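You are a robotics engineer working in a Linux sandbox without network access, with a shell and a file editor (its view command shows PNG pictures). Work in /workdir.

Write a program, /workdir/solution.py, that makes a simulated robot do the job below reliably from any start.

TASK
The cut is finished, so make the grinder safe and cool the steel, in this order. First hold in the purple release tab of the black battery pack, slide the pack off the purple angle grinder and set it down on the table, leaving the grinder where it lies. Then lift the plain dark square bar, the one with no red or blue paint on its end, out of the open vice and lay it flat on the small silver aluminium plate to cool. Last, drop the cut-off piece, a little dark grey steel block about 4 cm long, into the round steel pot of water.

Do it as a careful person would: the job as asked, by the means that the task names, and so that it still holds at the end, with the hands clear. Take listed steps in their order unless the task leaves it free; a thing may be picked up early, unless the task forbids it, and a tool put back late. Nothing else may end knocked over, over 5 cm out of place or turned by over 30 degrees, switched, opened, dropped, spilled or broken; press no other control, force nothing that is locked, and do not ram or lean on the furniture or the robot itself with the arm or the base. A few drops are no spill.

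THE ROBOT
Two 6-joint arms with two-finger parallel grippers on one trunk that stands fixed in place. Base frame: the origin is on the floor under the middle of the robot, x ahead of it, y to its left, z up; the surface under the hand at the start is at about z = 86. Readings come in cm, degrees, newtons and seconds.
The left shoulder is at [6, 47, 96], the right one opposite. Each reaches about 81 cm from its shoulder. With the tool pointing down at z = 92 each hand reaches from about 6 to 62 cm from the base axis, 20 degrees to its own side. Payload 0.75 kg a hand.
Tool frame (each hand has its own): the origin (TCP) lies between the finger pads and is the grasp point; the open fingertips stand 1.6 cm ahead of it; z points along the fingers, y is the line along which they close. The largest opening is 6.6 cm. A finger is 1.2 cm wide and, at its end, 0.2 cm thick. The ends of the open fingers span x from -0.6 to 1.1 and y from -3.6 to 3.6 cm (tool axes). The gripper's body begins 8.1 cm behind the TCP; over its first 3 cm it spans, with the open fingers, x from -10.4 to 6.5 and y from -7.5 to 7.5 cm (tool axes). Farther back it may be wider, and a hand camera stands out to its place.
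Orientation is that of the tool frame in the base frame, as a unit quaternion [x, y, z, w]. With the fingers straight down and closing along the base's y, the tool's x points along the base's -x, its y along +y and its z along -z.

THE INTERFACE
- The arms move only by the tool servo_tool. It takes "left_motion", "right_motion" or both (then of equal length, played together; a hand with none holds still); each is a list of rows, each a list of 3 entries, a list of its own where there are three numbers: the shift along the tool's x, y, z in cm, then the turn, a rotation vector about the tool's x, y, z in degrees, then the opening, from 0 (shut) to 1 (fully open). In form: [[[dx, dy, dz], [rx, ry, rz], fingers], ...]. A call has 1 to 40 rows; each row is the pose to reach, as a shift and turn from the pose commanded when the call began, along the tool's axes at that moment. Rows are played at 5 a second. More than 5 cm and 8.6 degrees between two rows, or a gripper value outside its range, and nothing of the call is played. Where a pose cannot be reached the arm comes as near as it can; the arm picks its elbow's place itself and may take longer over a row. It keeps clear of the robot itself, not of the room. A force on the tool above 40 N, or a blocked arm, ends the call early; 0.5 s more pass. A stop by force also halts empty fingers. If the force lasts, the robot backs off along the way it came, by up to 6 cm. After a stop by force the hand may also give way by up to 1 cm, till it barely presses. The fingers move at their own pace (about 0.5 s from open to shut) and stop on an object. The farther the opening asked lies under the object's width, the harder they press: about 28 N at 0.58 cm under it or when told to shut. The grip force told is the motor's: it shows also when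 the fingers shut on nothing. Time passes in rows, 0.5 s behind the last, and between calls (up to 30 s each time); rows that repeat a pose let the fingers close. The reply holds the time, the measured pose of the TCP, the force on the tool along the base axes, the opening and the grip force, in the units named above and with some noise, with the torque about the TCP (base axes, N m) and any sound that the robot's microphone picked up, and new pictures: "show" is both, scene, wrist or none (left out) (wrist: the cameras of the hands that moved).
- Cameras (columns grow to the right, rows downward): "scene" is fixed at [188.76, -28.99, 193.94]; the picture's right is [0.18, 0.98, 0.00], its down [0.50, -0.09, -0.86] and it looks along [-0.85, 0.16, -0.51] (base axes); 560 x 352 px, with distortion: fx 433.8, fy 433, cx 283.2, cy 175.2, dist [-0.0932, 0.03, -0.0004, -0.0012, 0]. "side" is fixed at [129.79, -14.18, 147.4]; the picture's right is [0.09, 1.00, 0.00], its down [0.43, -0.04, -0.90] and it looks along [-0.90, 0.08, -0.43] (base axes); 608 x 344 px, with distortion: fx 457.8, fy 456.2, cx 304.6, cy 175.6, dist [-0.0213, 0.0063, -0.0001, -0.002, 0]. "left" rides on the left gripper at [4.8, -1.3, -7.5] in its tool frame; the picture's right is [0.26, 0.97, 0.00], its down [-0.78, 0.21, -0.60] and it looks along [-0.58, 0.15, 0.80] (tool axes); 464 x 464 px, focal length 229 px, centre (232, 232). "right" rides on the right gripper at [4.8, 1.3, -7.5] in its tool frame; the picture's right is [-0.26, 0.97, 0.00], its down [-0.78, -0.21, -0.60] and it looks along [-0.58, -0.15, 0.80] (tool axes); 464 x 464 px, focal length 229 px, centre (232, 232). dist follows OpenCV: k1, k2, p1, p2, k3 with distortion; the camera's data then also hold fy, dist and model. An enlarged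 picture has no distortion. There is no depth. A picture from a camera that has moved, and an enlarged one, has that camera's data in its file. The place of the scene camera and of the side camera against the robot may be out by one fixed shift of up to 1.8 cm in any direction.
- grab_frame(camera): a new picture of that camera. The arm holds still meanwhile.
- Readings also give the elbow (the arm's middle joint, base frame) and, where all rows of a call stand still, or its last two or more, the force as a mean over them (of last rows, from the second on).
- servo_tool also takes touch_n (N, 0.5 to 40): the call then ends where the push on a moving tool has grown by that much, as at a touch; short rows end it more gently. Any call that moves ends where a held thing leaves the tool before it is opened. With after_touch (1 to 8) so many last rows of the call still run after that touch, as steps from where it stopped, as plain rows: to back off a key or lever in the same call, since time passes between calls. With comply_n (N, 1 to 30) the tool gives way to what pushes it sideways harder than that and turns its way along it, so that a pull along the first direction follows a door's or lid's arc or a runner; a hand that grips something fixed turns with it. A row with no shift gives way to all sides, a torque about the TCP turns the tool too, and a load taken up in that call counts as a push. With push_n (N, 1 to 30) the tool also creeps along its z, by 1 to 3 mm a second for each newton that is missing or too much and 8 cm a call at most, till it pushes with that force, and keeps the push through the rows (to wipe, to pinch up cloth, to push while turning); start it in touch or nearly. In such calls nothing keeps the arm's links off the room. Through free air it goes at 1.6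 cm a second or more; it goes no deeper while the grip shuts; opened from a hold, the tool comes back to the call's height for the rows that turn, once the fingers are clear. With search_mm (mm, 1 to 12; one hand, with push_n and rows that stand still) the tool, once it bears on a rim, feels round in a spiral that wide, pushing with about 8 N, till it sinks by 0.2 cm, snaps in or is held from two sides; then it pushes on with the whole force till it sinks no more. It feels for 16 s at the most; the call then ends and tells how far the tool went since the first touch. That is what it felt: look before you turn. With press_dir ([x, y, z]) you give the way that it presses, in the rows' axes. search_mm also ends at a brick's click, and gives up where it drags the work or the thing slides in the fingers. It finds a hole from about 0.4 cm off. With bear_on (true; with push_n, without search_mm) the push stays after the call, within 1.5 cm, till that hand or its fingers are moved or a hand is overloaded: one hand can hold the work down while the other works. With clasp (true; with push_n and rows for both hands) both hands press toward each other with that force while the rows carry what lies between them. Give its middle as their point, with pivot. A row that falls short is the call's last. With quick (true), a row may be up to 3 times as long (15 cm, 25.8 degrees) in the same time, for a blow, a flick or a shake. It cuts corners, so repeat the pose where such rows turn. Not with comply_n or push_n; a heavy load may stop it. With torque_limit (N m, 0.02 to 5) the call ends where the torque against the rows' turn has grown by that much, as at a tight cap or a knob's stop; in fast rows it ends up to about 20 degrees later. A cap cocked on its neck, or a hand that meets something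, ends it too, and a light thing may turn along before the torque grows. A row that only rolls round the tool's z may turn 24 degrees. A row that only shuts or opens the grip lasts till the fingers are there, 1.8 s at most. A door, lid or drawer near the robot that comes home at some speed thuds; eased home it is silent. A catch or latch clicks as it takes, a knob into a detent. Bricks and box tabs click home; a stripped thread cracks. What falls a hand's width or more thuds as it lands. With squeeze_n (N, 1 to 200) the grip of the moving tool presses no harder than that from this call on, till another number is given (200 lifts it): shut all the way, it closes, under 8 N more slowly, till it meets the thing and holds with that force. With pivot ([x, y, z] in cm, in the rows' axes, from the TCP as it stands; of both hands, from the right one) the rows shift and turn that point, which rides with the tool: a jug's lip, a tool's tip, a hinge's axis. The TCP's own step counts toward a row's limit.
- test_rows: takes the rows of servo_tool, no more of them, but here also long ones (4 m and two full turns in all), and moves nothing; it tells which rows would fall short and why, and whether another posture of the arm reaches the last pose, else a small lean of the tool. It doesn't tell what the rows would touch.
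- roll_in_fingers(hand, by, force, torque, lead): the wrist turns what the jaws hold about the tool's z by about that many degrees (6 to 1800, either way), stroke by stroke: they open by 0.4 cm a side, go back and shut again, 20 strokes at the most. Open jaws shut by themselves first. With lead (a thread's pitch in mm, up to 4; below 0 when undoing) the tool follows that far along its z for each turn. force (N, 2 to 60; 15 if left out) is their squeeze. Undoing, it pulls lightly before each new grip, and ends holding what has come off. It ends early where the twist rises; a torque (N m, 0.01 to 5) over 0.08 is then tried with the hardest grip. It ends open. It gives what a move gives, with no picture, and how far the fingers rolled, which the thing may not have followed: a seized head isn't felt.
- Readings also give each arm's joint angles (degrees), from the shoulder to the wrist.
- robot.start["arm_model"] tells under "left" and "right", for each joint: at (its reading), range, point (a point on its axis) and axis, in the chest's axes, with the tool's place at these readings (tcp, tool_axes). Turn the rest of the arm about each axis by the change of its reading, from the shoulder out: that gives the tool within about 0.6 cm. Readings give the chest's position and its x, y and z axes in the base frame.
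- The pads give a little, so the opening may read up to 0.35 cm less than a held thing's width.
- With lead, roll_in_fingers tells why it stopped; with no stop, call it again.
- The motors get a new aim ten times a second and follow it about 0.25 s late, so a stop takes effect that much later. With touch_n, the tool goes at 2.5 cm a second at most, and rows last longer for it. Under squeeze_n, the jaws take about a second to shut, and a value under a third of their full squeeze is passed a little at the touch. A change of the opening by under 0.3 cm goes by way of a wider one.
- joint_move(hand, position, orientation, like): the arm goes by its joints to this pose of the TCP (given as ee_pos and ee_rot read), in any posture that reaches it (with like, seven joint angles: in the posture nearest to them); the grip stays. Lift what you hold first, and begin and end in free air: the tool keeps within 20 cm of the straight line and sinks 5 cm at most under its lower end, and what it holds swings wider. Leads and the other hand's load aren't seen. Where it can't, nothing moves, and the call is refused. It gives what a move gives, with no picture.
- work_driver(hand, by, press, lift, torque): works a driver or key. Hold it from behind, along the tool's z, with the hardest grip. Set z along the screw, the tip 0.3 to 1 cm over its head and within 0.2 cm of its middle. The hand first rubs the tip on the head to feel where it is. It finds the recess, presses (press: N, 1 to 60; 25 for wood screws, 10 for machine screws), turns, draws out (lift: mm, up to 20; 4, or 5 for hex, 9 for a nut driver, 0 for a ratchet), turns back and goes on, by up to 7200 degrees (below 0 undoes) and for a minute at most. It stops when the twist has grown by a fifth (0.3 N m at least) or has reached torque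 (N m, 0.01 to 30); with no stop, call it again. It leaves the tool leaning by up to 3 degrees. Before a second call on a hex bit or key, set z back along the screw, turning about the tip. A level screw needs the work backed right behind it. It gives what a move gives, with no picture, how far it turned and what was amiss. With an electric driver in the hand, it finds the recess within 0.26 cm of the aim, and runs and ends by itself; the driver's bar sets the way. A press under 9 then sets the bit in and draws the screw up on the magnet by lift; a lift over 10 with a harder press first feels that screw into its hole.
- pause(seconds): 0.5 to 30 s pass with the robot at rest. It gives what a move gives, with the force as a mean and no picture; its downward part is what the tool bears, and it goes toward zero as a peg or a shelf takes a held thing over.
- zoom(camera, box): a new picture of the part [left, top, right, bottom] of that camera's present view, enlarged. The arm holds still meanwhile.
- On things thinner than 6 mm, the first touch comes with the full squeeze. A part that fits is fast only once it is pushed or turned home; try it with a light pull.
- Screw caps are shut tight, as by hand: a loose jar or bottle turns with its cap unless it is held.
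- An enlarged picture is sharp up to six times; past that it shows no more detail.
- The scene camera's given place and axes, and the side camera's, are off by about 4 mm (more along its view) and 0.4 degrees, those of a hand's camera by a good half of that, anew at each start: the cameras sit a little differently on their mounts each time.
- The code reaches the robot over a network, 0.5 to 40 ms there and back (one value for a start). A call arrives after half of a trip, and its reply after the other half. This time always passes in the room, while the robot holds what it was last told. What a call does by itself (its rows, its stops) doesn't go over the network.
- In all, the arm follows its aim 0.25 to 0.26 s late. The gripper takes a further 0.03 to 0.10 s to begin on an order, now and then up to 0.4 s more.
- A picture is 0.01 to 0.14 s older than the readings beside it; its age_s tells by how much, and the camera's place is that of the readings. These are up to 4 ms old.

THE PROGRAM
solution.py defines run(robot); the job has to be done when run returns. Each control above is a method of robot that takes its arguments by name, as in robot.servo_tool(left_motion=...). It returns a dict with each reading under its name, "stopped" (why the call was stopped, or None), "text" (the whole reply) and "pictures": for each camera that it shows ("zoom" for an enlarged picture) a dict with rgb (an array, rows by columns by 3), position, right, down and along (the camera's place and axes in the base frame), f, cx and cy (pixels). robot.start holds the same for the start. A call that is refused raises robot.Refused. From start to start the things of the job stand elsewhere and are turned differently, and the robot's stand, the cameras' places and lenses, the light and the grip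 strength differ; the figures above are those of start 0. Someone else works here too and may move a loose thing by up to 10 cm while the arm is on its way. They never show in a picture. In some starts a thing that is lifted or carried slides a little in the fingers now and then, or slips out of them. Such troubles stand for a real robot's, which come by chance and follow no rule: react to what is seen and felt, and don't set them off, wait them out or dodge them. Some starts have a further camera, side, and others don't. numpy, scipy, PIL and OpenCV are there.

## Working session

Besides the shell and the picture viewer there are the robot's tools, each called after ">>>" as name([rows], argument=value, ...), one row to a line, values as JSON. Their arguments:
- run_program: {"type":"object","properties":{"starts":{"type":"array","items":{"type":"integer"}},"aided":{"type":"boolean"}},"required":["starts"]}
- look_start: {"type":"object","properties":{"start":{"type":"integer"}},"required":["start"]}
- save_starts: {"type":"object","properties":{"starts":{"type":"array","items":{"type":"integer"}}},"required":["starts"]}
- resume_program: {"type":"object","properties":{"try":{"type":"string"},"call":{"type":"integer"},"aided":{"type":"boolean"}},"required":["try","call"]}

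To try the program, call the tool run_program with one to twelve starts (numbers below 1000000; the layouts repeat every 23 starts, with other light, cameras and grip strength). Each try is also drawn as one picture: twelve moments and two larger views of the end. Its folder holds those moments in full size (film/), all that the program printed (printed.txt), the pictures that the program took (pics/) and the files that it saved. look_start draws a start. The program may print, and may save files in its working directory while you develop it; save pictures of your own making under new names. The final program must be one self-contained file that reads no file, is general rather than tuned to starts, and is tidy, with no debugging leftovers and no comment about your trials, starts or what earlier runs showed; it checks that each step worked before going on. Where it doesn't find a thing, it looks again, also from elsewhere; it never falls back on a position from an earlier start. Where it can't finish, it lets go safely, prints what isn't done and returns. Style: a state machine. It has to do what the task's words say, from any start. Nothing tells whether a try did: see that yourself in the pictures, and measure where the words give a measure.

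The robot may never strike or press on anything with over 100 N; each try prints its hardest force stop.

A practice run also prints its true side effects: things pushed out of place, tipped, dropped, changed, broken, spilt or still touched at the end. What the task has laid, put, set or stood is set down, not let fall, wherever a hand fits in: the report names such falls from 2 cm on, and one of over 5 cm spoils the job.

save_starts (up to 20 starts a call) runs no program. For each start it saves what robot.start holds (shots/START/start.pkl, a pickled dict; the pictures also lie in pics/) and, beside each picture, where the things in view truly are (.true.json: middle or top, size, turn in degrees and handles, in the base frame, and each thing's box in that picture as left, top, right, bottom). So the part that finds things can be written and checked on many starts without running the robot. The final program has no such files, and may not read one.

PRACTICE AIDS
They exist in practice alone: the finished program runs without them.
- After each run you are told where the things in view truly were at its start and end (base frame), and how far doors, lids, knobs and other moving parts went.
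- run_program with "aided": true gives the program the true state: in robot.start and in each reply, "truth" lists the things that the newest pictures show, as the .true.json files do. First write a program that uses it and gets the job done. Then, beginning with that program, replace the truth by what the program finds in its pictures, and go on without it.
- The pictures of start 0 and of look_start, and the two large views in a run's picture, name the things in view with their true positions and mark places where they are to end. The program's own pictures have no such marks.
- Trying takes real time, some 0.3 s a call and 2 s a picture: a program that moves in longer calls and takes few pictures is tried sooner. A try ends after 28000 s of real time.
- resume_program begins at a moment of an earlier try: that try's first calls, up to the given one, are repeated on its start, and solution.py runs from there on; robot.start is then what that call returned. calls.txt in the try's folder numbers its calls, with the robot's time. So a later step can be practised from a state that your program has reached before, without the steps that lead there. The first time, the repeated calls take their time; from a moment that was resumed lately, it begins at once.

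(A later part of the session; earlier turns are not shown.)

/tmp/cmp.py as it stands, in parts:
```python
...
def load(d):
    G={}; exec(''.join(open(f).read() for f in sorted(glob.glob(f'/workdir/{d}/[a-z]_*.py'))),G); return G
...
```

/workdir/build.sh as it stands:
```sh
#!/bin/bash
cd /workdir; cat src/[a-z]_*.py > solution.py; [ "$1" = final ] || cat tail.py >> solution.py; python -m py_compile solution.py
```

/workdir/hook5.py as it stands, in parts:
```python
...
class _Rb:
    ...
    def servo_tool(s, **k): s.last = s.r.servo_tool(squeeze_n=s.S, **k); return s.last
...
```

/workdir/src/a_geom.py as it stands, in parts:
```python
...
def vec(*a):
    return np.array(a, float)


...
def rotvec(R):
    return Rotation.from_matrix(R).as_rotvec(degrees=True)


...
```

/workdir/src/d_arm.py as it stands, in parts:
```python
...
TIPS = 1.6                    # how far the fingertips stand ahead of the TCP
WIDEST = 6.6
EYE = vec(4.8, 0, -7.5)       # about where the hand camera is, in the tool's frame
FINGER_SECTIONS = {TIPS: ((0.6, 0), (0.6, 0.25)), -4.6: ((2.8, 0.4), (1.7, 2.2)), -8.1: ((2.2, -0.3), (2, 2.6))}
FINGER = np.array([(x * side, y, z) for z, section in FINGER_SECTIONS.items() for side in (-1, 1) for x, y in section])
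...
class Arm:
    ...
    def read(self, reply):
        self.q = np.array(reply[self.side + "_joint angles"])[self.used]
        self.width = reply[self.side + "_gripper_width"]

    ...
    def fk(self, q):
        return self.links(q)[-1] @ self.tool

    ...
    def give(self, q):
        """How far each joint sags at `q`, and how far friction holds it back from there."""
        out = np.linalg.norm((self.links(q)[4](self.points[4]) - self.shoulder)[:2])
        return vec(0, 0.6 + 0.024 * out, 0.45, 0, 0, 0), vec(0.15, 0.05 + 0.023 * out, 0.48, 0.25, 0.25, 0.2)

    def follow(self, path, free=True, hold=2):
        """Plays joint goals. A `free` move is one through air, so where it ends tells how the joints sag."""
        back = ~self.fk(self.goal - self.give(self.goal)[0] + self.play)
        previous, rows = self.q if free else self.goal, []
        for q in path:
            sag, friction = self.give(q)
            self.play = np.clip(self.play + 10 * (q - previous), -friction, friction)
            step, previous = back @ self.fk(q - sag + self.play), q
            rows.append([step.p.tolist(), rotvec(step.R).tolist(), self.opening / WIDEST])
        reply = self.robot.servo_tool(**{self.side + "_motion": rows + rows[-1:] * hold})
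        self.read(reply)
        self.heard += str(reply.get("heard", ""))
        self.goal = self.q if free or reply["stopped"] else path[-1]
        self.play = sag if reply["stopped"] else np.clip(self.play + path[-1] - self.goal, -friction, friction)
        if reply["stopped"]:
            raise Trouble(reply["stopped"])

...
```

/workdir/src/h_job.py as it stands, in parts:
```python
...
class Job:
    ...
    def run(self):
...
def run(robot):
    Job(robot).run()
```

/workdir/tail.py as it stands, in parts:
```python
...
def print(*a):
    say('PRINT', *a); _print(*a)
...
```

```bash
cd /workdir && sed -n 78,100p runs/070_start311/out.txt | cut -c1-200; python - <<'E'
import pickle,numpy as np
np.set_printoptions(precision=2,suppress=True,linewidth=200)
L=pickle.load(open('/workdir/runs/070_start311/log.pkl','rb'))
for i in range(63,77):
    n,k,r=L[i]
    print(i,n,'q',r.get('left_joint angles'),'p',r.get('left_ee_pos'),'F',r.get('left_contact_force'),'T',r.get('left_wrist_torque'),r.get('left_gripper_width'))
    if n=='servo_tool' and i in(70,75):
        for row in k['left_motion'][:7]: print('     ',np.array(row[0]),np.array(row[1]),row[2])
        print(r['text'][:600])
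    T={t['name']:t for t in r.get('truth',[])}
    if 'square steel bar' in T: print('      bar',T['square steel bar']['centre'],T['square steel bar']['tilt'])
E
```

```text
   view 22 call 51 side vice 0.86/194 pot 0.80/87 bar 0.92/94 plate 0.92/17 piece 0.58/7 grind 0.73/75
   firm bar True 0.89 0.00 [-0.42 -0.51  0.07]
== grip_bar call 51 t 252
   grip ('left', array([5.5 , 0.  , 1.29]), array([-0.67, -0.  , -0.74]), array([ 0.74,  0.  , -0.67]), np.float64(3.4000000000000004))
   go left [ 47.01   5.93 112.3 ] z [ 0.32 -0.56 -0.77] q [ 41.  21.  57.  14.  64. 160.] err [-0.   -0.17  0.08]
   view 23 call 57 scene vice 0.83/280 pot 0.85/44 bar 0.85/78 piece 0.80/19 grind 0.72/88
   view 24 call 57 side vice 0.86/194 pot 0.79/87 bar 0.92/94 plate 0.91/17 piece 0.55/7 grind 0.74/74
   view 25 call 57 left vice 0.73/166 pot 0.77/59 bar 0.88/44 piece 0.63/12 grind 0.83/43 pack 0.69/48 [-0.43 -0.11 -0.26  1.73  1.33  2.56] 0.42
   grip ('left', array([6.  , 0.  , 1.35]), array([-0.57,  0.  , -0.82]), array([-0.82,  0.  ,  0.57]), np.float64(3.4000000000000004))
   go left [ 52.11   7.08 101.59] z [ 0.   -0.57 -0.82] q [ 32.  43.  40.  29.  77. 118.] err [ 0.15 -0.37 -0.15]
   view 26 call 59 left vice 0.79/189 pot 0.70/46 bar 0.82/71 plate 1.01/22 piece 0.66/8 [-0.7  -0.06 -0.25  2.16  1.11  2.11] 0.40
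   firm bar True 0.82 0.00 [-0.41 -0.43  0.  ]
      line 60 [52.19  4.79 98.31] err [ 0.05 -0.13 -0.8 ] [0.2  0.71 0.29] F [-10.9   7.8  -0.2] w 3.39
   view 27 call 61 left vice 0.74/192 pot 0.89/17 bar 0.90/74 plate 0.97/13 piece 0.08/5 [-0.65 -0.06 -0.27  2.13  1.03  2.07] 0.39
   firm bar True 0.90 0.00 [-0.4  -0.43  0.01]
      line 62 [52.2   4.79 98.31] err [-0.17 -0.14 -0.76] [ 0.58  0.71 -0.35] F [ 6.8 -5.5 -3.9] w 3.39
      line 63 [52.2   4.79 98.31] err [ 0.02 -0.03 -0.07] [ 0.06  0.17 -0.02] F [ 21.9 -16.7   2.1] w 3.39
      line 64 [52.2   3.07 95.85] err [ 0.06  0.09 -0.02] [-0.1  -0.11  0.51] F [-21.7  16.9  -3.2] w 3.39
      grip 0 1.20
      line 66 [52.42  3.13 98.89] err [ 0.09  0.06 -0.66] [0.5  0.11 0.01] F [-24.5  17.8  -9.3] w 1.20
   held [('square s', [52.7, -2.5, 97.3], 1)]
      line 67 [ 52.48   5.45 101.52] err [ 0.07 -0.02 -0.72] [ 0.66  0.78 -0.14] F [ 14.8 -11.5  -3.7] w 1.20
== lay_bar call 67 t 323
63 servo_tool q [34.3, 45.8, 0.0, 40.8, 27.6, 73.8, 118.5] p [52.34, 4.63, 97.82] F [21.9, -16.7, 2.1] T [0.24, 0.13, -0.06] 3.39
      bar [52.6, -2.5, 95.1] 0
64 servo_tool q [35.7, 48.3, 0.0, 40.8, 27.4, 70.4, 118.8] p [52.38, 3.05, 95.46] F [-21.7, 16.9, -3.2] T [0.13, 0.26, -0.19] 3.39
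      bar [52.6, -2.5, 95.1] 0
65 servo_tool q [35.7, 48.7, 0.0, 39.9, 27.1, 70.7, 119.1] p [52.5, 2.97, 95.49] F [-19.3, 14.1, 0.5] T [-0.37, -0.16, 0.1] 1.2
      bar [52.6, -2.5, 95.1] 0
66 servo_tool q [35.7, 50.3, 0.0, 32.2, 25.9, 76.4, 122.3] p [52.64, 2.98, 97.77] F [-24.5, 17.8, -9.3] T [-0.13, -0.25, 0.11] 1.2
      bar [52.7, -2.5, 97.3] 1
67 servo_tool q [33.8, 47.8, 0.0, 31.7, 26.1, 80.9, 122.4] p [52.74, 5.29, 100.37] F [14.8, -11.5, -3.7] T [0.06, -0.27, 0.18] 1.2
      bar [52.8, -0.1, 99.8] 2
68 zoom q None p None F None T None None
      bar [52.8, -0.1, 99.8] 2
69 zoom q None p None F None T None None
      bar [52.8, -0.1, 99.8] 2
70 servo_tool q [33.7, 45.6, 0.0, 32.5, 25.8, 80.7, 122.1] p [52.61, 5.56, 102.26] F [1.4, -1.0, 3.1] T [0.14, 0.18, -0.08] 1.2
      [ 0.94  0.06 -1.62] [1.24 0.93 0.76] 0.0
      [ 1.85  0.17 -3.25] [2.48 1.86 1.51] 0.0
      [ 2.73  0.32 -4.88] [3.71 2.78 2.26] 0.0
      [ 3.57  0.52 -6.53] [4.94 3.7  3.  ] 0.0
      [ 2.17 -0.23 -6.92] [5.32 3.36 2.  ] 0.0
      [ 0.72 -0.92 -7.32] [5.7  3.02 0.97] 0.0
      [-0.75 -1.54 -7.73] [ 6.09  2.69 -0.07] 0.0
clock: 136.6
left_ee_pos: [52.61, 5.56, 102.26]
left_ee_rot: [-0.664, 0.691, -0.222, -0.181]
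left_contact_force: [1.4, -1.0, 3.1]
left_wrist_torque: [0.14, 0.18, -0.08]
left_gripper_width: 1.2
left_grip_force: 29.0
left_joint angles: [33.7, 45.6, 0.0, 32.5, 25.8, 80.7, 122.1]
left_elbow: [27.14, 32.64, 112.75]
right_ee_pos: [30.27, -46.94, 118.3]
right_ee_rot: [-0.003, 1.0, 0.0, 0.019]
right_contact_force: [-0.1, -0.2, 0.1]
right_wrist_torque: [-0.12, -0.01, -0.01]
right_gripper_width: 6.58
right_grip_force: 0.0
right_joint angles: [0.2, -18.8, 0.0, 85.2, 0.0, 111.4, -0.2]
right_elbow: [1.98, 
      bar [52.7, 0.1, 101.8] 1
71 zoom q None p None F None T None None
      bar [52.7, 0.1, 101.8] 1
72 zoom q None p None F None T None None
      bar [52.7, 0.1, 101.7] 1
73 zoom q None p None F None T None None
      bar [52.6, 0.1, 101.3] 1
74 zoom q None p None F None T None None
      bar [52.6, 0.1, 101.3] 1
75 servo_tool q [5.5, 21.9, 0.0, 89.3, 34.9, 56.6, 98.2] p [54.83, 32.69, 94.05] F [2.0, -0.3, 3.0] T [0.24, 0.41, -0.25] 1.2
      [ 2.17  0.21 -3.89] [2.98 2.21 1.78] 0.0
      [ 3.03  0.38 -5.53] [4.22 3.13 2.52] 0.0
      [ 3.85  0.59 -7.18] [5.46 4.05 3.26] 0.0
      [ 4.65  0.85 -8.83] [6.69 4.97 4.  ] 0.0
      [ 3.08 -0.   -9.15] [7.05 4.53 2.84] 0.0
      [ 1.51 -0.73 -9.44] [7.37 4.12 1.72] 0.0
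      [-0.09 -1.39 -9.74] [7.7  3.72 0.57] 0.0
clock: 145.2
left_ee_pos: [54.83, 32.69, 94.05]
left_ee_rot: [0.781, -0.555, 0.244, 0.146]
left_contact_force: [2.0, -0.3, 3.0]
left_mean force: [2.1, -0.53, 4.09]
left_wrist_torque: [0.24, 0.41, -0.25]
left_gripper_width: 1.2
left_grip_force: 29.0
left_joint angles: [5.5, 21.9, 0.0, 89.3, 34.9, 56.6, 98.2]
left_elbow: [22.58, 45.62, 121.63]
right_ee_pos: [30.27, -46.93, 118.31]
right_ee_rot: [-0.004, 1.0, 0.0, 0.019]
right_contact_force: [-0.3, 0.6, -0.2]
right_mean force: [-0.38, -0.17, -0.23]
right_wrist_torque: [-0.07, -0.03, -0.02]
right_gripper_width: 6.58
right_grip_force: 0.1
right_joi
      bar [57.4, 27.4, 93.7] 1
76 zoom q None p None F None T None None
      bar [57.4, 27.4, 93.7] 1
```

View /workdir/runs/070_start311/film.png

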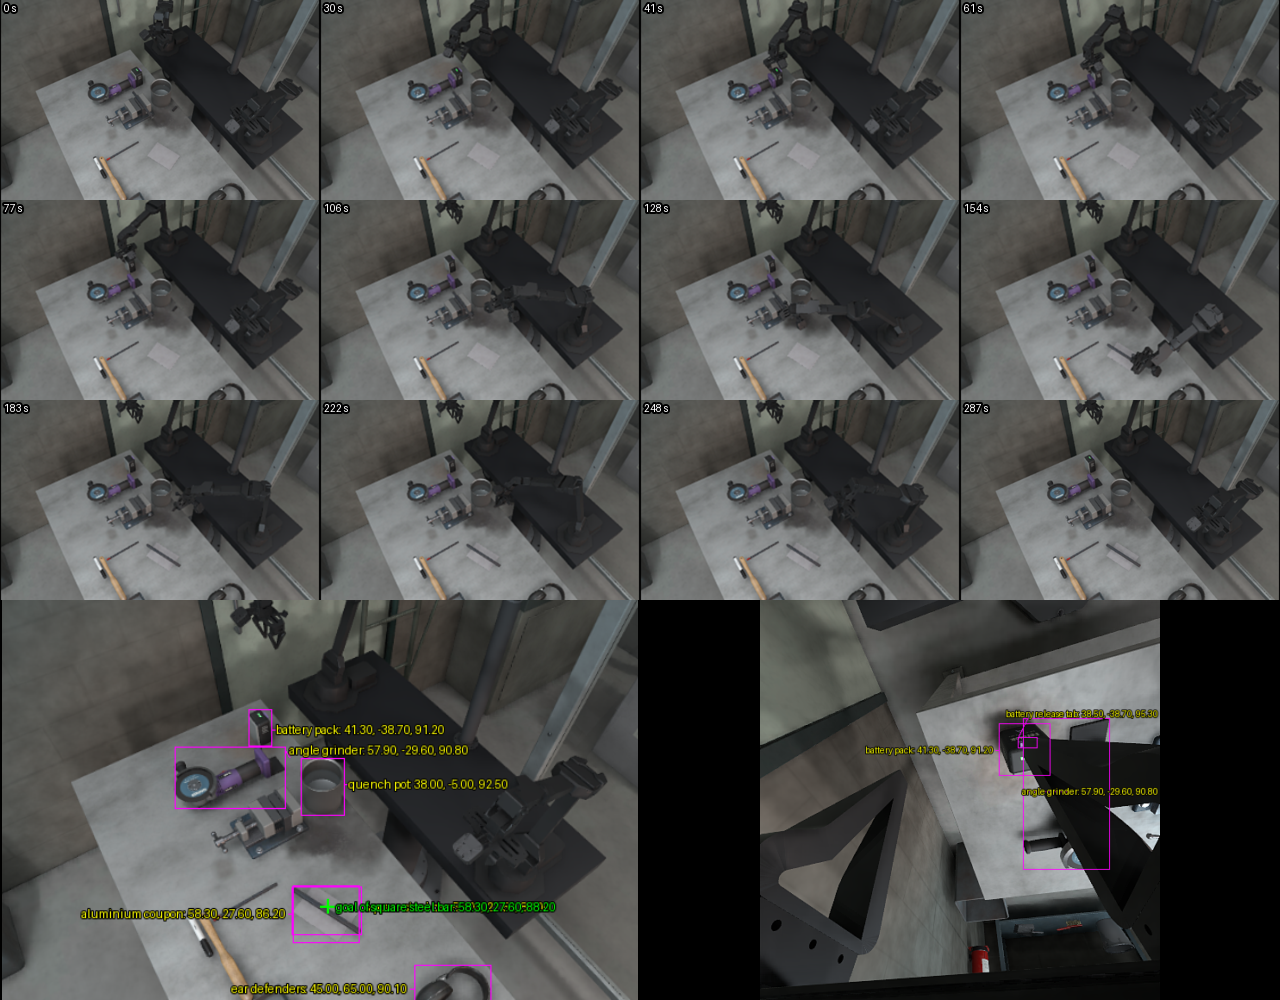

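```bash
cd /workdir && grep -l "steps farther" runs/*/printed.txt; python - <<'E'
p='src/d_arm.py'; s=open(p).read()
old='''        previous, rows = self.q if free else self.goal, []
        for q in path:
            sag, friction = self.give(q)
            self.play = np.clip(self.play + 10 * (q - previous), -friction, friction)
            step, previous = back @ self.fk(q - sag + self.play), q
            rows.append([step.p.tolist(), rotvec(step.R).tolist(), self.opening / WIDEST])
        reply = self.robot.servo_tool(**{self.side + "_motion": rows + rows[-1:] * hold})
'''
new='''        previous, rows = self.q if free else self.goal, [np.zeros((2, 3))]
        for q in path:
            sag, friction = self.give(q)
            self.play = np.clip(self.play + 10 * (q - previous), -friction, friction)
            step, previous = back @ self.fk(q - sag + self.play), q
            row = vec(step.p, rotvec(step.R))
            if np.any(np.linalg.norm(row - rows[-1], axis=1) > LONGEST_ROW):
                rows.append((rows[-1] + row) / 2)
            rows.append(row)
        motion = [[*row.tolist(), self.opening / WIDEST] for row in rows[1:] + rows[-1:] * hold]
        reply = self.robot.servo_tool(**{self.side + "_motion": motion})
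'''
assert old in s
s=s.replace(old,new).replace('''WIDEST = 6.6
''','''WIDEST = 6.6
LONGEST_ROW = 4.8, 8.3        # the shift and the turn that one row may add
''')
open(p,'w').write(s)
E
grep -n "def vec" -A3 src/a_geom.py; python - <<'E'
import pickle,glob,numpy as np
from scipy.spatial.transform import Rotation as R
D=[];A=[];V=[];N=[]
for d in sorted(glob.glob('/workdir/runs/0[67][09]_*/log.pkl')):
    for n,k,r in pickle.load(open(d,'rb')):
        if n!='servo_tool': continue
        rows=next(iter(k.values())); P=np.array([[0,0,0]]+[x[0] for x in rows]); W=np.array([[0,0,0]]+[x[1] for x in rows])
        D.append(np.linalg.norm(np.diff(P,axis=0),axis=1).max()); V.append(np.linalg.norm(np.diff(W,axis=0),axis=1).max()); N.append(len(rows))
print(len(D),np.sort(D)[-12:].round(2),np.sort(V)[-12:].round(2),max(N))
E
```

```text
runs/070_start311/printed.txt
21:def vec(*a):
22-    return np.array(a, float)
23-
24-
1400 [3.42 3.48 3.48 3.48 3.5  3.53 3.54 3.57 3.79 3.86 3.89 4.46] [7.26 7.3  7.32 7.33 7.41 7.47 7.49 7.5  7.5  7.51 7.51 7.7 ] 26
```

```bash
cd /workdir && sed -n 158,215p runs/070_start311/out.txt | cut -c1-190; grep -n "pot floor\|held" runs/070_start312/out.txt; python - <<'E'
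import pickle,numpy as np
for s in (311,312):
    L=pickle.load(open(f'/workdir/runs/070_start{s}/log.pkl','rb')); last=None
    for i,(n,k,r) in enumerate(L):
        T={t['name']:t for t in r.get('truth',[])}
        if 'steel sample' in T:
            c=(T['steel sample']['centre'],T['steel sample']['yaw'])
            if c!=last: print(s,i,n,c,T['steel sample']['tilt'])
            last=c
E
```

```text
== grip_piece call 99 t 401
   grip ('left', array([0.  , 0.  , 1.96]), array([-0.  , -0.41, -0.91]), array([-0.  , -0.91,  0.41]), np.float64(6.2))
   go left [33.65  8.08 94.35] z [ 0.13 -0.39 -0.91] q [ 52.  12. 100.   9.  44. 151.] err [-0.03 -0.04 -0.04]
   view 47 call 101 left pot 0.79/15 piece 0.90/23 [-0.75  0.25 -0.35  2.24  1.21  2.06] 0.46
   firm piece True 0.90 0.11 [-0.36 -0.33 -0.07]
      line 102 [34.16  6.53 90.7 ] err [ 0.1  -0.09  0.05] [-0.22 -0.2  -0.24] F [-8.3 11.9  1.5] w 6.16
   view 48 call 103 left pot 0.79/15 piece 0.89/24 [-0.75  0.26 -0.34  2.27  1.2   2.1 ] 0.45
   firm piece True 0.89 0.17 [-0.36 -0.33 -0.04]
      line 104 [34.54  5.37 87.96] err [-0.09 -0.2  -0.01] [-0.27  0.07  0.03] F [-8.6 11.5  1.5] w 6.16
      grip 0 0.00
PRINT grip_piece: the fingers shut to 0.0 cm, which is no proper grip on the piece
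== recover call 105 t 426
      grip 6.20 6.21
   let go
== find_piece call 107 t 430
   firm piece False -0.02 0.00 [ 0.94 -0.93 23.96]
   leads piece 0.49[-0.36 -0.23 -1.15] 0.36[ 1.5  -6.35 35.99] 0.28[12.3  -7.35 67.42]
   sees piece True 0.65 [-0.27 -0.27 -1.  ]
   view 49 call 109 scene vice 0.89/180 pot 0.88/83 piece 0.25/2 grind 0.89/7
   view 50 call 109 side vice 0.87/260 pot 0.70/97 plate 0.89/17 piece 0.70/17 bar 0.91/24
   firm piece False 0.65 0.11 [-0.27 -0.27 -1.  ]
   go left [ 33.33   9.64 106.26] z [-0.   -0.34 -0.94] q [ 49.  10.  80.  12.  75. 135.] err [-0.21 -0.02 -0.11]
   view 51 call 113 scene vice 0.89/156 pot 0.90/85 piece 0.84/21 grind 0.98/4
   view 52 call 113 side vice 0.86/255 pot 0.72/109 plate 0.90/18 piece 0.77/17 bar 0.90/16
   view 53 call 113 left vice 0.88/34 pot 0.82/39 piece 0.70/13 [-0.72  0.29 -0.47  2.38  1.14  2.02] 0.38
   firm piece True 0.78 0.00 [-0.3  -0.27 -0.91]
   sees piece True 0.78 [-0.3  -0.27 -0.91]
   firm piece True 0.78 0.00 [-0.3  -0.27 -0.91]
== grip_piece call 113 t 445
   grip ('left', array([0. , 0. , 1.9]), array([ 0.57,  0.  , -0.82]), array([-0.82,  0.  , -0.57]), np.float64(3.4000000000000004))
   raised [ 0.04 -0.02  5.01] [0.09 0.07 5.04]
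   go left [29.31  6.51 93.64] z [ 0.57 -0.07 -0.82] q [ 74.  16. 101. -42.  54.  85.] err [-0.22  0.12 -0.2 ]
   view 54 call 116 left vice 0.71/6 pot 0.83/9 plate 0.37/2 piece 0.86/24 bar 0.27/3 [-0.69  0.16 -0.52  2.36  1.15  2.15] 0.36
   firm piece True 0.86 0.00 [-0.33 -0.27 -0.76]
      line 117 [31.56  6.23 90.36] err [-0.07  0.01 -0.04] [-0.09 -0.15 -0.25] F [-5.4 11.7  2.9] w 3.45
   view 55 call 118 left vice 0.70/10 pot 0.93/6 piece 0.87/29 bar -0.00/3 [-0.61  0.17 -0.46  2.44  1.07  2.05] 0.37
   firm piece True 0.87 0.01 [-0.34 -0.26 -0.58]
      line 119 [33.26  6.04 87.9 ] err [ 0.14 -0.13  0.17] [-0.16 -0.12  0.04] F [-6.  12.   3.3] w 3.45
      line 120 [33.26  6.04 87.9 ] err [ 0.1  -0.16  0.08] [-0.26 -0.09 -0.25] F [ 2.3 -5.1  3.6] w 3.45
      grip 0 1.11
      line 122 [33.34  5.88 90.97] err [-0.06 -0.03 -0.31] [ 0.16  0.27 -0.17] F [ 0.5  0.1 -9.8] w 1.11
   held [('steel sa', [33.6, 6.2, 89.3], 0)]
      line 123 [31.01  6.13 93.94] err [ 0.03  0.19 -0.11] [0.34 0.26 0.4 ] F [ 2.2 -4.3 -8.3] w 1.11
== drop_piece call 123 t 470
   firm pot False 0.22 0.00 [-0.36 -0.3   0.  ]
   view 56 call 125 scene vice 0.88/269 pot 0.86/123 grind 0.79/48
   view 57 call 125 side vice 0.86/277 pot 0.69/71 grind 0.70/62
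   firm pot True 0.80 0.00 [-0.36 -0.3   0.  ]
   raised [ 0.15  0.13 10.07] [-4.86  2.93  8.21]
   go left [ 34.17  -3.29 104.43] z [ 0.5  -0.29 -0.82] q [ 68.  25.  65. -25.  63.  41.] err [-0.06  0.12 -0.07]
   view 58 call 129 scene vice 0.88/269 pot 0.86/111 grind 0.77/49
   view 59 call 129 side vice 0.86/277 pot 0.68/71 grind 0.69/62
   view 60 call 129 left vice 0.46/21 pot 0.58/97 grind 0.63/25 pack 0.82/24 bar 0.80/5 [-0.67  0.29 -0.46  2.53  1.08  1.9 ] 0.31
   firm pot True 0.72 0.00 [-0.38 -0.25  0.  ]
      line 130 [ 36.38  -4.53 100.75] err [ 0.12 -0.17  0.29] [-0.26 -0.54 -0.42] F [-8.7 18.8 -4. ] w 1.11
   view 61 call 133 scene vice 0.88/269 pot 0.86/99 grind 0.77/49
   view 62 call 133 side vice 0.86/277 pot 0.68/71 grind 0.69/62
   view 63 call 133 left pot 0.47/88 grind 0.48/19 pack 0.85/19 [-0.66  0.26 -0.46  2.51  1.14  1.87] 0.33
46:   held [('battery ', [38.9, -20.4, 94.6], 2)]
54:   held [('battery ', [38.7, -32.3, 94.6], 2)]
97:   held [('square s', [47.6, 2.7, 97.3], 1)]
115:   held [('square s', [58.5, 34.2, 88.8], 5)]
156:   held [('steel sa', [36.1, 9.3, 89.5], 2)]
175:   held [('steel sa', [33.7, -1.0, 97.6], 42)]
183:   pot floor 0.36
188:   pot floor 0.32
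311 0 start ([34.9, 5.7, 86.6], 18.0) 0
311 105 servo_tool ([33.6, 6.3, 86.6], -6.0) 0
311 122 servo_tool ([33.6, 6.2, 89.3], -7.0) 0
311 123 servo_tool ([31.3, 6.7, 92.6], -6.0) 1
311 126 servo_tool ([34.4, -2.8, 103.1], -29.0) 1
311 130 servo_tool ([36.8, -4.3, 99.9], -30.0) 1
311 132 zoom ([36.8, -4.4, 99.9], -30.0) 1
311 134 servo_tool ([37.9, -5.1, 97.6], -30.0) 0
311 135 servo_tool ([38.0, -4.8, 87.0], -40.0) 0
312 0 start ([36.0, 9.5, 86.6], 161.0) 0
312 109 servo_tool ([36.1, 9.3, 89.5], 162.0) 2
312 110 servo_tool ([36.8, 11.3, 92.8], 161.0) 5
312 113 servo_tool ([33.7, 5.6, 112.3], 66.0) 46
312 114 servo_tool ([32.5, 0.1, 105.3], 29.0) 42
312 118 servo_tool ([33.2, -0.7, 100.4], 30.0) 42
312 122 servo_tool ([33.7, -1.0, 97.6], 30.0) 42
312 123 servo_tool ([35.0, -0.5, 87.0], 34.0) 0
```

```bash
cd /workdir && cat > t25.py <<'E'
import sys,glob,pickle,cv2,numpy as np
src=''.join(open(f).read() for f in sorted(glob.glob('/workdir/src/[a-z]_*.py')))
L=pickle.load(open('/workdir/runs/070_start311/log.pkl','rb'))
G={}; exec(compile(src,'sol','exec'),G)
def un(r):
    r=dict(r); r['pictures']={k:dict(p,rgb=cv2.imdecode(p['rgb'],1)) for k,p in r.get('pictures',{}).items()}; return r
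class End(BaseException): pass
class R:
    Refused=KeyError; start=un(L[0][2]); i=0
    def __getattr__(s,n):
        def f(**k):
            s.i+=1
            if n=='servo_tool':
                rows=next(iter(k.values()))
                if L[s.i][0]!=n:
                    P=np.array([[0,0,0]]+[x[0] for x in rows]); print(s.i,len(rows),np.linalg.norm(np.diff(P,axis=0),axis=1).round(2)); raise End
                old=next(iter(L[s.i][1].values()))
                if len(old)!=len(rows) or np.abs(np.array([x[:2] for x in old])-np.array([x[:2] for x in rows])).max()>1e-3: print('differs',s.i)
            return un(L[s.i][2])
        return f
try: G['Job'](R()).run()
except End: pass
E
python t25.py
```

```text
lay_bar: stopped in row 3 (left hand): the force on the tool passed its limit at 40 N (the readings are from after the stop); the commanded pose is now the measured one
73 27 [2.55 2.55 1.86 1.85 1.85 1.81 1.75 1.75 1.75 1.75 1.76 1.76 1.76 1.76
 1.76 1.75 1.75 1.75 1.75 1.75 1.75 1.75 3.57 1.67 1.67 0.   0.  ]
```

```bash
cd /workdir && ./build.sh final && cp solution.py final_071.py && awk 'length>120' solution.py | wc -l && python -c "import ast;ast.parse(open('solution.py').read())" && grep -n "truth\|open(\|pickle" solution.py; md5sum solution.py
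```

```text
0
ddeb06cec7ed2c2237c237a16a9fa88b  solution.py
```

>>> run_program(starts=[233,234,235,236,237,238,239,240,241,242])

```text
start 233: the program ran to its end; ended at 261 s after 130 calls; force stops 0; side effects: none; picture: runs/071_start233/film.png
truly, at the start (base frame, cm): angle grinder middle [52.4, -24.7, 90.8], turned 0.0 degrees; square steel bar middle [47.6, 2.5, 95.1], turned 90.0 degrees; aluminium coupon middle [38.4, 27.3, 86.2], turned 172.0 degrees; steel sample middle [38.4, 10.5, 86.6], turned 120.0 degrees; quench pot middle [33.0, 0.0, 92.5], turned 90.0 degrees; battery release tab middle [35.5, -20.5, 96.2], turned to -0.0 degrees (shut 0.0, open 14.0); battery pack middle [38.3, -20.5, 92.1], turned 0.0 degrees; grinder switch middle [54.6, -23.9, 89.6], slid to 0.0 (shut 0.0, open 1.2); ear defenders middle [40.0, 70.0, 90.1], turned 90.0 degrees; vice jaw middle [54.0, 0.0, 92.5], slid to 3.0 (shut 0.0, open 3.2); cut-off disc middle [65.4, -20.5, 94.3], turned to 0.0 degrees (shut 0.0, open 360.0)
truly, at the end (base frame, cm): angle grinder middle [52.8, -24.6, 90.8], turned 0.0 degrees; square steel bar middle [38.2, 27.7, 87.0], turned -7.0 degrees; aluminium coupon middle [38.5, 28.0, 86.2], turned 175.0 degrees; steel sample middle [32.7, 0.3, 87.0], turned 133.0 degrees; quench pot middle [33.0, 0.0, 92.5], turned 90.0 degrees; battery release tab middle [34.8, -31.9, 95.3], turned to -0.0 degrees (shut 0.0, open 14.0); battery pack middle [37.6, -31.8, 91.2], turned 0.0 degrees; ear defenders middle [40.0, 70.0, 90.1], turned 90.0 degrees
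truly, parts that move: battery release tab turns from 0 (shut) to 14 (open) degrees: -0 at the start, -0 to 14 on the way, -0 at the end; grinder switch slides from 0 (shut) to 12 (open) mm: 0 at the start, 0 to 0 on the way, 0 at the end; vice jaw slides from 0 (shut) to 32 (open) mm: 30 at the start, 30 to 30 on the way, 30 at the end; cut-off disc turns from 0 (shut) to 360 (open) degrees: 0 at the start, 0 to 0 on the way, 0 at the end; vice screw handle turns from 0 (shut) to 2880 (open) degrees: 2700 at the start, 2700 to 2700 on the way, 2700 at the end

start 234: the program ran to its end; ended at 276 s after 145 calls; force stops 0; side effects: none; picture: runs/071_start234/film.png
truly, at the start (base frame, cm): angle grinder middle [52.4, -24.7, 90.8], turned 0.0 degrees; square steel bar middle [47.6, 2.5, 95.1], turned 90.0 degrees; aluminium coupon middle [43.1, 33.2, 86.2], turned 97.0 degrees; steel sample middle [35.0, 15.3, 86.6], turned -30.0 degrees; quench pot middle [33.0, 0.0, 92.5], turned 90.0 degrees; battery release tab middle [35.5, -20.5, 96.2], turned to -0.0 degrees (shut 0.0, open 14.0); battery pack middle [38.3, -20.5, 92.1], turned 0.0 degrees; ear defenders middle [40.0, 70.0, 90.1], turned 90.0 degrees; vice jaw middle [54.0, 0.0, 92.5], slid to 3.0 (shut 0.0, open 3.2); grinder switch middle [54.6, -23.9, 89.6], slid to 0.0 (shut 0.0, open 1.2)
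truly, at the end (base frame, cm): angle grinder middle [53.0, -24.5, 90.8], turned 0.0 degrees; square steel bar middle [43.1, 32.8, 87.0], turned 99.0 degrees; aluminium coupon middle [42.8, 33.0, 86.2], turned 99.0 degrees; steel sample middle [33.1, -0.1, 87.0], turned -39.0 degrees; quench pot middle [33.0, 0.0, 92.5], turned 90.0 degrees; battery release tab middle [34.7, -31.9, 95.3], turned to -0.0 degrees (shut 0.0, open 14.0); battery pack middle [37.5, -31.9, 91.2], turned 1.0 degrees; ear defenders middle [40.0, 70.0, 90.1], turned 90.0 degrees
truly, parts that move: battery release tab turns from 0 (shut) to 14 (open) degrees: -0 at the start, -0 to 14 on the way, -0 at the end; vice jaw slides from 0 (shut) to 32 (open) mm: 30 at the start, 30 to 30 on the way, 30 at the end; grinder switch slides from 0 (shut) to 12 (open) mm: 0 at the start, 0 to 0 on the way, 0 at the end; cut-off disc turns from 0 (shut) to 360 (open) degrees: 0 at the start, 0 to 0 on the way, 0 at the end; vice screw handle turns from 0 (shut) to 2880 (open) degrees: 2700 at the start, 2700 to 2700 on the way, 2700 at the end
grip_piece: stopped in row 9 (left hand): the held thing left the tool; the commanded pose is now the measured one

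start 235: the program ran to its end; ended at 280 s after 125 calls; force stops 0; side effects: none; picture: runs/071_start235/film.png
truly, at the start (base frame, cm): angle grinder middle [52.4, -24.7, 90.8], turned 0.0 degrees; square steel bar middle [47.6, 2.5, 95.1], turned 90.0 degrees; aluminium coupon middle [42.0, 30.0, 86.2], turned -53.0 degrees; steel sample middle [30.9, 12.7, 86.6], turned 156.0 degrees; quench pot middle [33.0, 0.0, 92.5], turned 90.0 degrees; battery release tab middle [35.5, -20.5, 96.2], turned to -0.0 degrees (shut 0.0, open 14.0); battery pack middle [38.3, -20.5, 92.1], turned 0.0 degrees; vice jaw middle [54.0, 0.0, 92.5], slid to 3.0 (shut 0.0, open 3.2); grinder switch middle [54.6, -23.9, 89.6], slid to 0.0 (shut 0.0, open 1.2)
truly, at the end (base frame, cm): angle grinder middle [52.7, -24.6, 90.8], turned 0.0 degrees; square steel bar middle [42.1, 30.1, 87.0], turned 129.0 degrees; aluminium coupon middle [42.1, 29.9, 86.2], turned -53.0 degrees; steel sample middle [32.7, 0.1, 87.0], turned 131.0 degrees; quench pot middle [33.0, 0.0, 92.5], turned 90.0 degrees; ear defenders middle [40.0, 70.0, 90.1], turned 90.0 degrees; battery pack middle [29.0, -20.9, 88.6], turned 171.0 degrees
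truly, parts that move: battery release tab turns from 0 (shut) to 14 (open) degrees: -0 at the start, -0 to 14 on the way, -0 at the end; vice jaw slides from 0 (shut) to 32 (open) mm: 30 at the start, 30 to 30 on the way, 30 at the end; grinder switch slides from 0 (shut) to 12 (open) mm: 0 at the start, 0 to 0 on the way, 0 at the end; cut-off disc turns from 0 (shut) to 360 (open) degrees: 0 at the start, 0 to 0 on the way, 0 at the end; vice screw handle turns from 0 (shut) to 2880 (open) degrees: 2700 at the start, 2700 to 2700 on the way, 2700 at the end
slide_pack: stopped in row 8 (right hand): the held thing left the tool; the commanded pose is now the measured one

start 236: the program ran to its end; ended at 296 s after 149 calls; force stops 0; side effects: none; picture: runs/071_start236/film.png
truly, at the start (base frame, cm): angle grinder middle [52.4, -24.7, 90.8], turned 0.0 degrees; square steel bar middle [47.6, 2.5, 95.1], turned 90.0 degrees; aluminium coupon middle [48.0, 21.3, 86.2], turned -54.0 degrees; steel sample middle [36.9, 11.1, 86.6], turned -76.0 degrees; quench pot middle [33.0, 0.0, 92.5], turned 90.0 degrees; battery release tab middle [35.5, -20.5, 96.2], turned to -0.0 degrees (shut 0.0, open 14.0); battery pack middle [38.3, -20.5, 92.1], turned 0.0 degrees; ear defenders middle [40.0, 70.0, 90.1], turned 90.0 degrees; vice jaw middle [54.0, 0.0, 92.5], slid to 3.0 (shut 0.0, open 3.2); grinder switch middle [54.6, -23.9, 89.6], slid to 0.0 (shut 0.0, open 1.2)
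truly, at the end (base frame, cm): angle grinder middle [52.8, -24.6, 90.8], turned 0.0 degrees; square steel bar middle [47.9, 21.3, 87.0], turned 128.0 degrees; aluminium coupon middle [47.7, 20.9, 86.2], turned -53.0 degrees; steel sample middle [33.1, 0.1, 87.0], turned -93.0 degrees; quench pot middle [33.0, 0.0, 92.5], turned 90.0 degrees; battery release tab middle [36.3, -32.3, 95.3], turned to -0.0 degrees (shut 0.0, open 14.0); battery pack middle [39.1, -32.3, 91.2], turned 0.0 degrees; ear defenders middle [40.0, 70.0, 90.1], turned 90.0 degrees; grinder switch middle [55.1, -23.8, 89.6], slid to 0.0 (shut 0.0, open 1.2)
truly, parts that move: battery release tab turns from 0 (shut) to 14 (open) degrees: -0 at the start, -0 to 14 on the way, -0 at the end; vice jaw slides from 0 (shut) to 32 (open) mm: 30 at the start, 30 to 30 on the way, 30 at the end; grinder switch slides from 0 (shut) to 12 (open) mm: 0 at the start, 0 to 0 on the way, 0 at the end; cut-off disc turns from 0 (shut) to 360 (open) degrees: 0 at the start, 0 to 0 on the way, -0 at the end; vice screw handle turns from 0 (shut) to 2880 (open) degrees: 2700 at the start, 2700 to 2700 on the way, 2700 at the end

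start 237: the program ran to its end; ended at 253 s after 127 calls; force stops 0; side effects: none; picture: runs/071_start237/film.png
truly, at the start (base frame, cm): angle grinder middle [52.4, -24.7, 90.8], turned 0.0 degrees; square steel bar middle [47.6, 2.5, 95.1], turned 90.0 degrees; aluminium coupon middle [37.0, 24.1, 86.2], turned -167.0 degrees; steel sample middle [38.0, 10.1, 86.6], turned 66.0 degrees; quench pot middle [33.0, 0.0, 92.5], turned 90.0 degrees; battery release tab middle [35.5, -20.5, 96.2], turned to -0.0 degrees (shut 0.0, open 14.0); battery pack middle [38.3, -20.5, 92.1], turned 0.0 degrees; ear defenders middle [40.0, 70.0, 90.1], turned 90.0 degrees; vice jaw middle [54.0, 0.0, 92.5], slid to 3.0 (shut 0.0, open 3.2)
truly, at the end (base frame, cm): angle grinder middle [52.6, -24.6, 90.8], turned 0.0 degrees; square steel bar middle [36.7, 23.9, 87.0], turned 44.0 degrees; aluminium coupon middle [36.6, 24.4, 86.2], turned -165.0 degrees; steel sample middle [33.0, 0.0, 87.0], turned 90.0 degrees; quench pot middle [33.0, 0.0, 92.5], turned 90.0 degrees; battery release tab middle [36.0, -33.2, 95.3], turned to -0.0 degrees (shut 0.0, open 14.0); battery pack middle [38.8, -33.1, 91.2], turned 0.0 degrees; ear defenders middle [40.0, 70.0, 90.1], turned 90.0 degrees
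truly, parts that move: battery release tab turns from 0 (shut) to 14 (open) degrees: -0 at the start, -0 to 14 on the way, -0 at the end; vice jaw slides from 0 (shut) to 32 (open) mm: 30 at the start, 30 to 30 on the way, 30 at the end; cut-off disc turns from 0 (shut) to 360 (open) degrees: 0 at the start, 0 to 0 on the way, 0 at the end; vice screw handle turns from 0 (shut) to 2880 (open) degrees: 2700 at the start, 2700 to 2700 on the way, 2700 at the end; grinder switch slides from 0 (shut) to 12 (open) mm: 0 at the start, 0 to 0 on the way, 0 at the end

start 238: the program ran to its end; ended at 259 s after 126 calls; force stops 0; side effects: none; picture: runs/071_start238/film.png
truly, at the start (base frame, cm): angle grinder middle [52.4, -24.7, 90.8], turned 0.0 degrees; square steel bar middle [47.6, 2.5, 95.1], turned 90.0 degrees; aluminium coupon middle [39.0, 33.5, 86.2], turned 140.0 degrees; steel sample middle [38.2, 12.7, 86.6], turned -120.0 degrees; quench pot middle [33.0, 0.0, 92.5], turned 90.0 degrees; battery release tab middle [35.5, -20.5, 96.2], turned to -0.0 degrees (shut 0.0, open 14.0); battery pack middle [38.3, -20.5, 92.1], turned 0.0 degrees; vice jaw middle [54.0, 0.0, 92.5], slid to 3.0 (shut 0.0, open 3.2)
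truly, at the end (base frame, cm): angle grinder middle [53.1, -24.6, 90.8], turned 0.0 degrees; square steel bar middle [39.0, 33.5, 87.0], turned 142.0 degrees; aluminium coupon middle [38.7, 33.0, 86.2], turned 142.0 degrees; steel sample middle [33.2, 0.5, 87.0], turned -91.0 degrees; quench pot middle [33.0, 0.0, 92.5], turned 90.0 degrees; battery release tab middle [34.2, -31.8, 95.3], turned to -0.0 degrees (shut 0.0, open 14.0); battery pack middle [37.0, -31.8, 91.2], turned 0.0 degrees; ear defenders middle [40.0, 70.0, 90.1], turned 90.0 degrees
truly, parts that move: battery release tab turns from 0 (shut) to 14 (open) degrees: -0 at the start, -0 to 14 on the way, -0 at the end; vice jaw slides from 0 (shut) to 32 (open) mm: 30 at the start, 30 to 30 on the way, 30 at the end; grinder switch slides from 0 (shut) to 12 (open) mm: 0 at the start, 0 to 0 on the way, 0 at the end; cut-off disc turns from 0 (shut) to 360 (open) degrees: 0 at the start, 0 to 0 on the way, -0 at the end; vice screw handle turns from 0 (shut) to 2880 (open) degrees: 2700 at the start, 2700 to 2700 on the way, 2700 at the end

start 239: the program ran to its end; ended at 288 s after 144 calls; force stops 0; side effects: none; picture: runs/071_start239/film.png
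truly, at the start (base frame, cm): angle grinder middle [52.4, -24.7, 90.8], turned 0.0 degrees; square steel bar middle [47.6, 2.5, 95.1], turned 90.0 degrees; aluminium coupon middle [41.9, 35.0, 86.2], turned 85.0 degrees; steel sample middle [29.8, 12.6, 86.6], turned -42.0 degrees; quench pot middle [33.0, 0.0, 92.5], turned 90.0 degrees; battery release tab middle [35.5, -20.5, 96.2], turned to -0.0 degrees (shut 0.0, open 14.0); battery pack middle [38.3, -20.5, 92.1], turned 0.0 degrees; vice jaw middle [54.0, 0.0, 92.5], slid to 3.0 (shut 0.0, open 3.2); grinder switch middle [54.6, -23.9, 89.6], slid to 0.0 (shut 0.0, open 1.2)
truly, at the end (base frame, cm): angle grinder middle [53.0, -24.5, 90.8], turned 0.0 degrees; square steel bar middle [41.9, 34.6, 87.0], turned 86.0 degrees; aluminium coupon middle [42.0, 34.9, 86.2], turned 85.0 degrees; steel sample middle [33.5, -0.4, 87.0], turned -25.0 degrees; quench pot middle [33.0, 0.0, 92.5], turned 90.0 degrees; battery release tab middle [33.1, -32.3, 95.3], turned to -0.0 degrees (shut 0.0, open 14.0); battery pack middle [35.9, -32.3, 91.2], turned 1.0 degrees; ear defenders middle [40.0, 70.0, 90.1], turned 90.0 degrees
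truly, parts that move: battery release tab turns from 0 (shut) to 14 (open) degrees: -0 at the start, -0 to 14 on the way, -0 at the end; vice jaw slides from 0 (shut) to 32 (open) mm: 30 at the start, 30 to 30 on the way, 30 at the end; grinder switch slides from 0 (shut) to 12 (open) mm: 0 at the start, 0 to 0 on the way, 0 at the end; cut-off disc turns from 0 (shut) to 360 (open) degrees: 0 at the start, 0 to 0 on the way, -0 at the end; vice screw handle turns from 0 (shut) to 2880 (open) degrees: 2700 at the start, 2700 to 2700 on the way, 2700 at the end

start 240: the program ran to its end; ended at 332 s after 165 calls; force stops 0; side effects: none; picture: runs/071_start240/film.png
truly, at the start (base frame, cm): angle grinder middle [52.4, -34.7, 90.8], turned 0.0 degrees; square steel bar middle [47.6, -7.5, 95.1], turned 90.0 degrees; aluminium coupon middle [51.2, 21.6, 86.2], turned 50.0 degrees; steel sample middle [33.5, 15.0, 86.6], turned 58.0 degrees; quench pot middle [33.0, -10.0, 92.5], turned 90.0 degrees; battery release tab middle [35.5, -30.5, 96.2], turned to -0.0 degrees (shut 0.0, open 14.0); battery pack middle [38.3, -30.5, 92.1], turned 0.0 degrees; ear defenders middle [40.0, 60.0, 90.1], turned 90.0 degrees; vice jaw middle [54.0, -10.0, 92.5], slid to 3.0 (shut 0.0, open 3.2)
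truly, at the end (base frame, cm): angle grinder middle [53.0, -34.6, 90.8], turned 0.0 degrees; square steel bar middle [50.5, 21.4, 87.0], turned 68.0 degrees; aluminium coupon middle [50.8, 21.7, 86.2], turned 53.0 degrees; steel sample middle [34.0, -11.7, 87.0], turned 120.0 degrees; quench pot middle [33.0, -10.0, 92.5], turned 90.0 degrees; battery release tab middle [33.6, -41.8, 95.3], turned to -0.0 degrees (shut 0.0, open 14.0); battery pack middle [36.4, -41.9, 91.2], turned 0.0 degrees; ear defenders middle [40.0, 60.0, 90.1], turned 90.0 degrees; grinder switch middle [55.2, -33.8, 89.6], slid to 0.0 (shut 0.0, open 1.2)
truly, parts that move: battery release tab turns from 0 (shut) to 14 (open) degrees: -0 at the start, -0 to 14 on the way, -0 at the end; vice jaw slides from 0 (shut) to 32 (open) mm: 30 at the start, 30 to 30 on the way, 30 at the end; grinder switch slides from 0 (shut) to 12 (open) mm: 0 at the start, 0 to 0 on the way, 0 at the end; cut-off disc turns from 0 (shut) to 360 (open) degrees: 0 at the start, 0 to 0 on the way, 0 at the end; vice screw handle turns from 0 (shut) to 2880 (open) degrees: 2700 at the start, 2700 to 2700 on the way, 2700 at the end
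grip_piece: stopped in row 6 (left hand): the held thing left the tool; the commanded pose is now the measured one
grip_piece: stopped in row 6 (left hand): the held thing left the tool; the commanded pose is now the measured one

start 241: the program ran to its end; ended at 250 s after 132 calls; force stops 0; side effects: none; picture: runs/071_start241/film.png
truly, at the start (base frame, cm): angle grinder middle [52.4, -24.7, 90.8], turned 0.0 degrees; square steel bar middle [47.6, 2.5, 95.1], turned 90.0 degrees; aluminium coupon middle [52.6, 30.9, 86.2], turned 92.0 degrees; steel sample middle [43.9, 9.5, 86.6], turned -50.0 degrees; quench pot middle [33.0, 0.0, 92.5], turned 90.0 degrees; battery release tab middle [35.5, -20.5, 96.2], turned to -0.0 degrees (shut 0.0, open 14.0); battery pack middle [38.3, -20.5, 92.1], turned 0.0 degrees; grinder switch middle [54.6, -23.9, 89.6], slid to 0.0 (shut 0.0, open 1.2); ear defenders middle [40.0, 70.0, 90.1], turned 90.0 degrees; vice jaw middle [54.0, 0.0, 92.5], slid to 3.0 (shut 0.0, open 3.2); cut-off disc middle [65.4, -20.5, 94.3], turned to 0.0 degrees (shut 0.0, open 360.0)
truly, at the end (base frame, cm): angle grinder middle [52.8, -24.6, 90.8], turned 0.0 degrees; square steel bar middle [52.6, 30.8, 87.0], turned 93.0 degrees; aluminium coupon middle [52.4, 30.8, 86.2], turned 93.0 degrees; steel sample middle [33.9, -1.4, 87.0], turned -92.0 degrees; quench pot middle [33.0, 0.0, 92.5], turned 90.0 degrees; battery release tab middle [36.9, -31.9, 95.3], turned to -0.0 degrees (shut 0.0, open 14.0); battery pack middle [39.7, -32.0, 91.2], turned 0.0 degrees; ear defenders middle [40.0, 70.0, 90.1], turned 90.0 degrees
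truly, parts that move: battery release tab turns from 0 (shut) to 14 (open) degrees: -0 at the start, -0 to 14 on the way, -0 at the end; grinder switch slides from 0 (shut) to 12 (open) mm: 0 at the start, 0 to 0 on the way, 0 at the end; vice jaw slides from 0 (shut) to 32 (open) mm: 30 at the start, 30 to 30 on the way, 30 at the end; cut-off disc turns from 0 (shut) to 360 (open) degrees: 0 at the start, 0 to 0 on the way, -0 at the end; vice screw handle turns from 0 (shut) to 2880 (open) degrees: 2700 at the start, 2700 to 2700 on the way, 2700 at the end

start 242: the program ran to its end; ended at 260 s after 129 calls; force stops 0; side effects: none; picture: runs/071_start242/film.png
truly, at the start (base frame, cm): angle grinder middle [57.4, -29.7, 90.8], turned 0.0 degrees; square steel bar middle [52.6, -2.5, 95.1], turned 90.0 degrees; aluminium coupon middle [57.8, 27.7, 86.2], turned 113.0 degrees; steel sample middle [34.9, 5.7, 86.6], turned 18.0 degrees; quench pot middle [38.0, -5.0, 92.5], turned 90.0 degrees; battery release tab middle [40.5, -25.5, 96.2], turned to -0.0 degrees (shut 0.0, open 14.0); battery pack middle [43.3, -25.5, 92.1], turned 0.0 degrees; ear defenders middle [45.0, 65.0, 90.1], turned 90.0 degrees; vice jaw middle [59.0, -5.0, 92.5], slid to 3.0 (shut 0.0, open 3.2)
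truly, at the end (base frame, cm): angle grinder middle [58.1, -29.5, 90.8], turned 0.0 degrees; square steel bar middle [58.0, 27.7, 87.0], turned 113.0 degrees; aluminium coupon middle [58.0, 27.7, 86.2], turned 112.0 degrees; steel sample middle [38.1, -6.0, 87.0], turned 34.0 degrees; quench pot middle [38.0, -5.0, 92.5], turned 90.0 degrees; battery pack middle [42.0, -36.5, 91.2], turned 0.0 degrees; ear defenders middle [45.0, 65.0, 90.1], turned 90.0 degrees
truly, parts that move: battery release tab turns from 0 (shut) to 14 (open) degrees: -0 at the start, -0 to 14 on the way, -0 at the end; vice jaw slides from 0 (shut) to 32 (open) mm: 30 at the start, 30 to 30 on the way, 30 at the end; grinder switch slides from 0 (shut) to 12 (open) mm: 0 at the start, 0 to 0 on the way, 0 at the end; cut-off disc turns from 0 (shut) to 360 (open) degrees: 0 at the start, 0 to 0 on the way, -0 at the end; vice screw handle turns from 0 (shut) to 2880 (open) degrees: 2700 at the start, 2700 to 2700 on the way, 2700 at the end
```

```bash
cd /workdir && md5sum solution.py final_071.py && cat runs/071_start235/printed.txt && sed -n 20,45p runs/071_start235/calls.txt | cut -c1-170; grep -H "pack" runs/0[4-7]*/printed.txt | grep "left the tool" | cut -c1-90
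```

```text
ddeb06cec7ed2c2237c237a16a9fa88b  solution.py
ddeb06cec7ed2c2237c237a16a9fa88b  final_071.py
slide_pack: stopped in row 8 (right hand): the held thing left the tool; the commanded pose is now the measured one
20 52.2 s servo_tool
21 52.2 s grab_frame
22 54.0 s servo_tool
23 55.1 s servo_tool
24 56.2 s servo_tool
25 58.1 s servo_tool
26 61.3 s servo_tool
27 62.4 s servo_tool
28 64.3 s servo_tool
29 65.6 s servo_tool
30 67.2 s servo_tool
31 68.7 s servo_tool
32 70.8 s servo_tool
33 73.5 s servo_tool
34 73.6 s zoom
35 73.8 s zoom
36 74.1 s grab_frame
37 77.2 s servo_tool
38 79.0 s servo_tool
39 81.3 s servo_tool
40 81.3 s zoom
41 81.7 s zoom
42 82.7 s grab_frame
43 111.7 s zoom
44 112.5 s zoom
45 124.7 s servo_tool
runs/041_start100/printed.txt:set_pack: stopped in row 9 (right hand): the held thing left
runs/056_start221/printed.txt:slide_pack: stopped in row 12 (right hand): the held thing l
runs/059_start228/printed.txt:slide_pack: stopped in row 8 (right hand): the held thing le
runs/059_start231/printed.txt:slide_pack: stopped in row 7 (right hand): the held thing le
runs/064_start232/printed.txt:slide_pack: stopped in row 14 (right hand): the held thing l
runs/068_start232/printed.txt:slide_pack: stopped in row 10 (right hand): the held thing l
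runs/069_start307/printed.txt:slide_pack: stopped in row 11 (right hand): the held thing l
runs/070_start313/printed.txt:slide_pack: stopped in row 9 (right hand): the held thing le
runs/071_start235/printed.txt:slide_pack: stopped in row 8 (right hand): the held thing le
```

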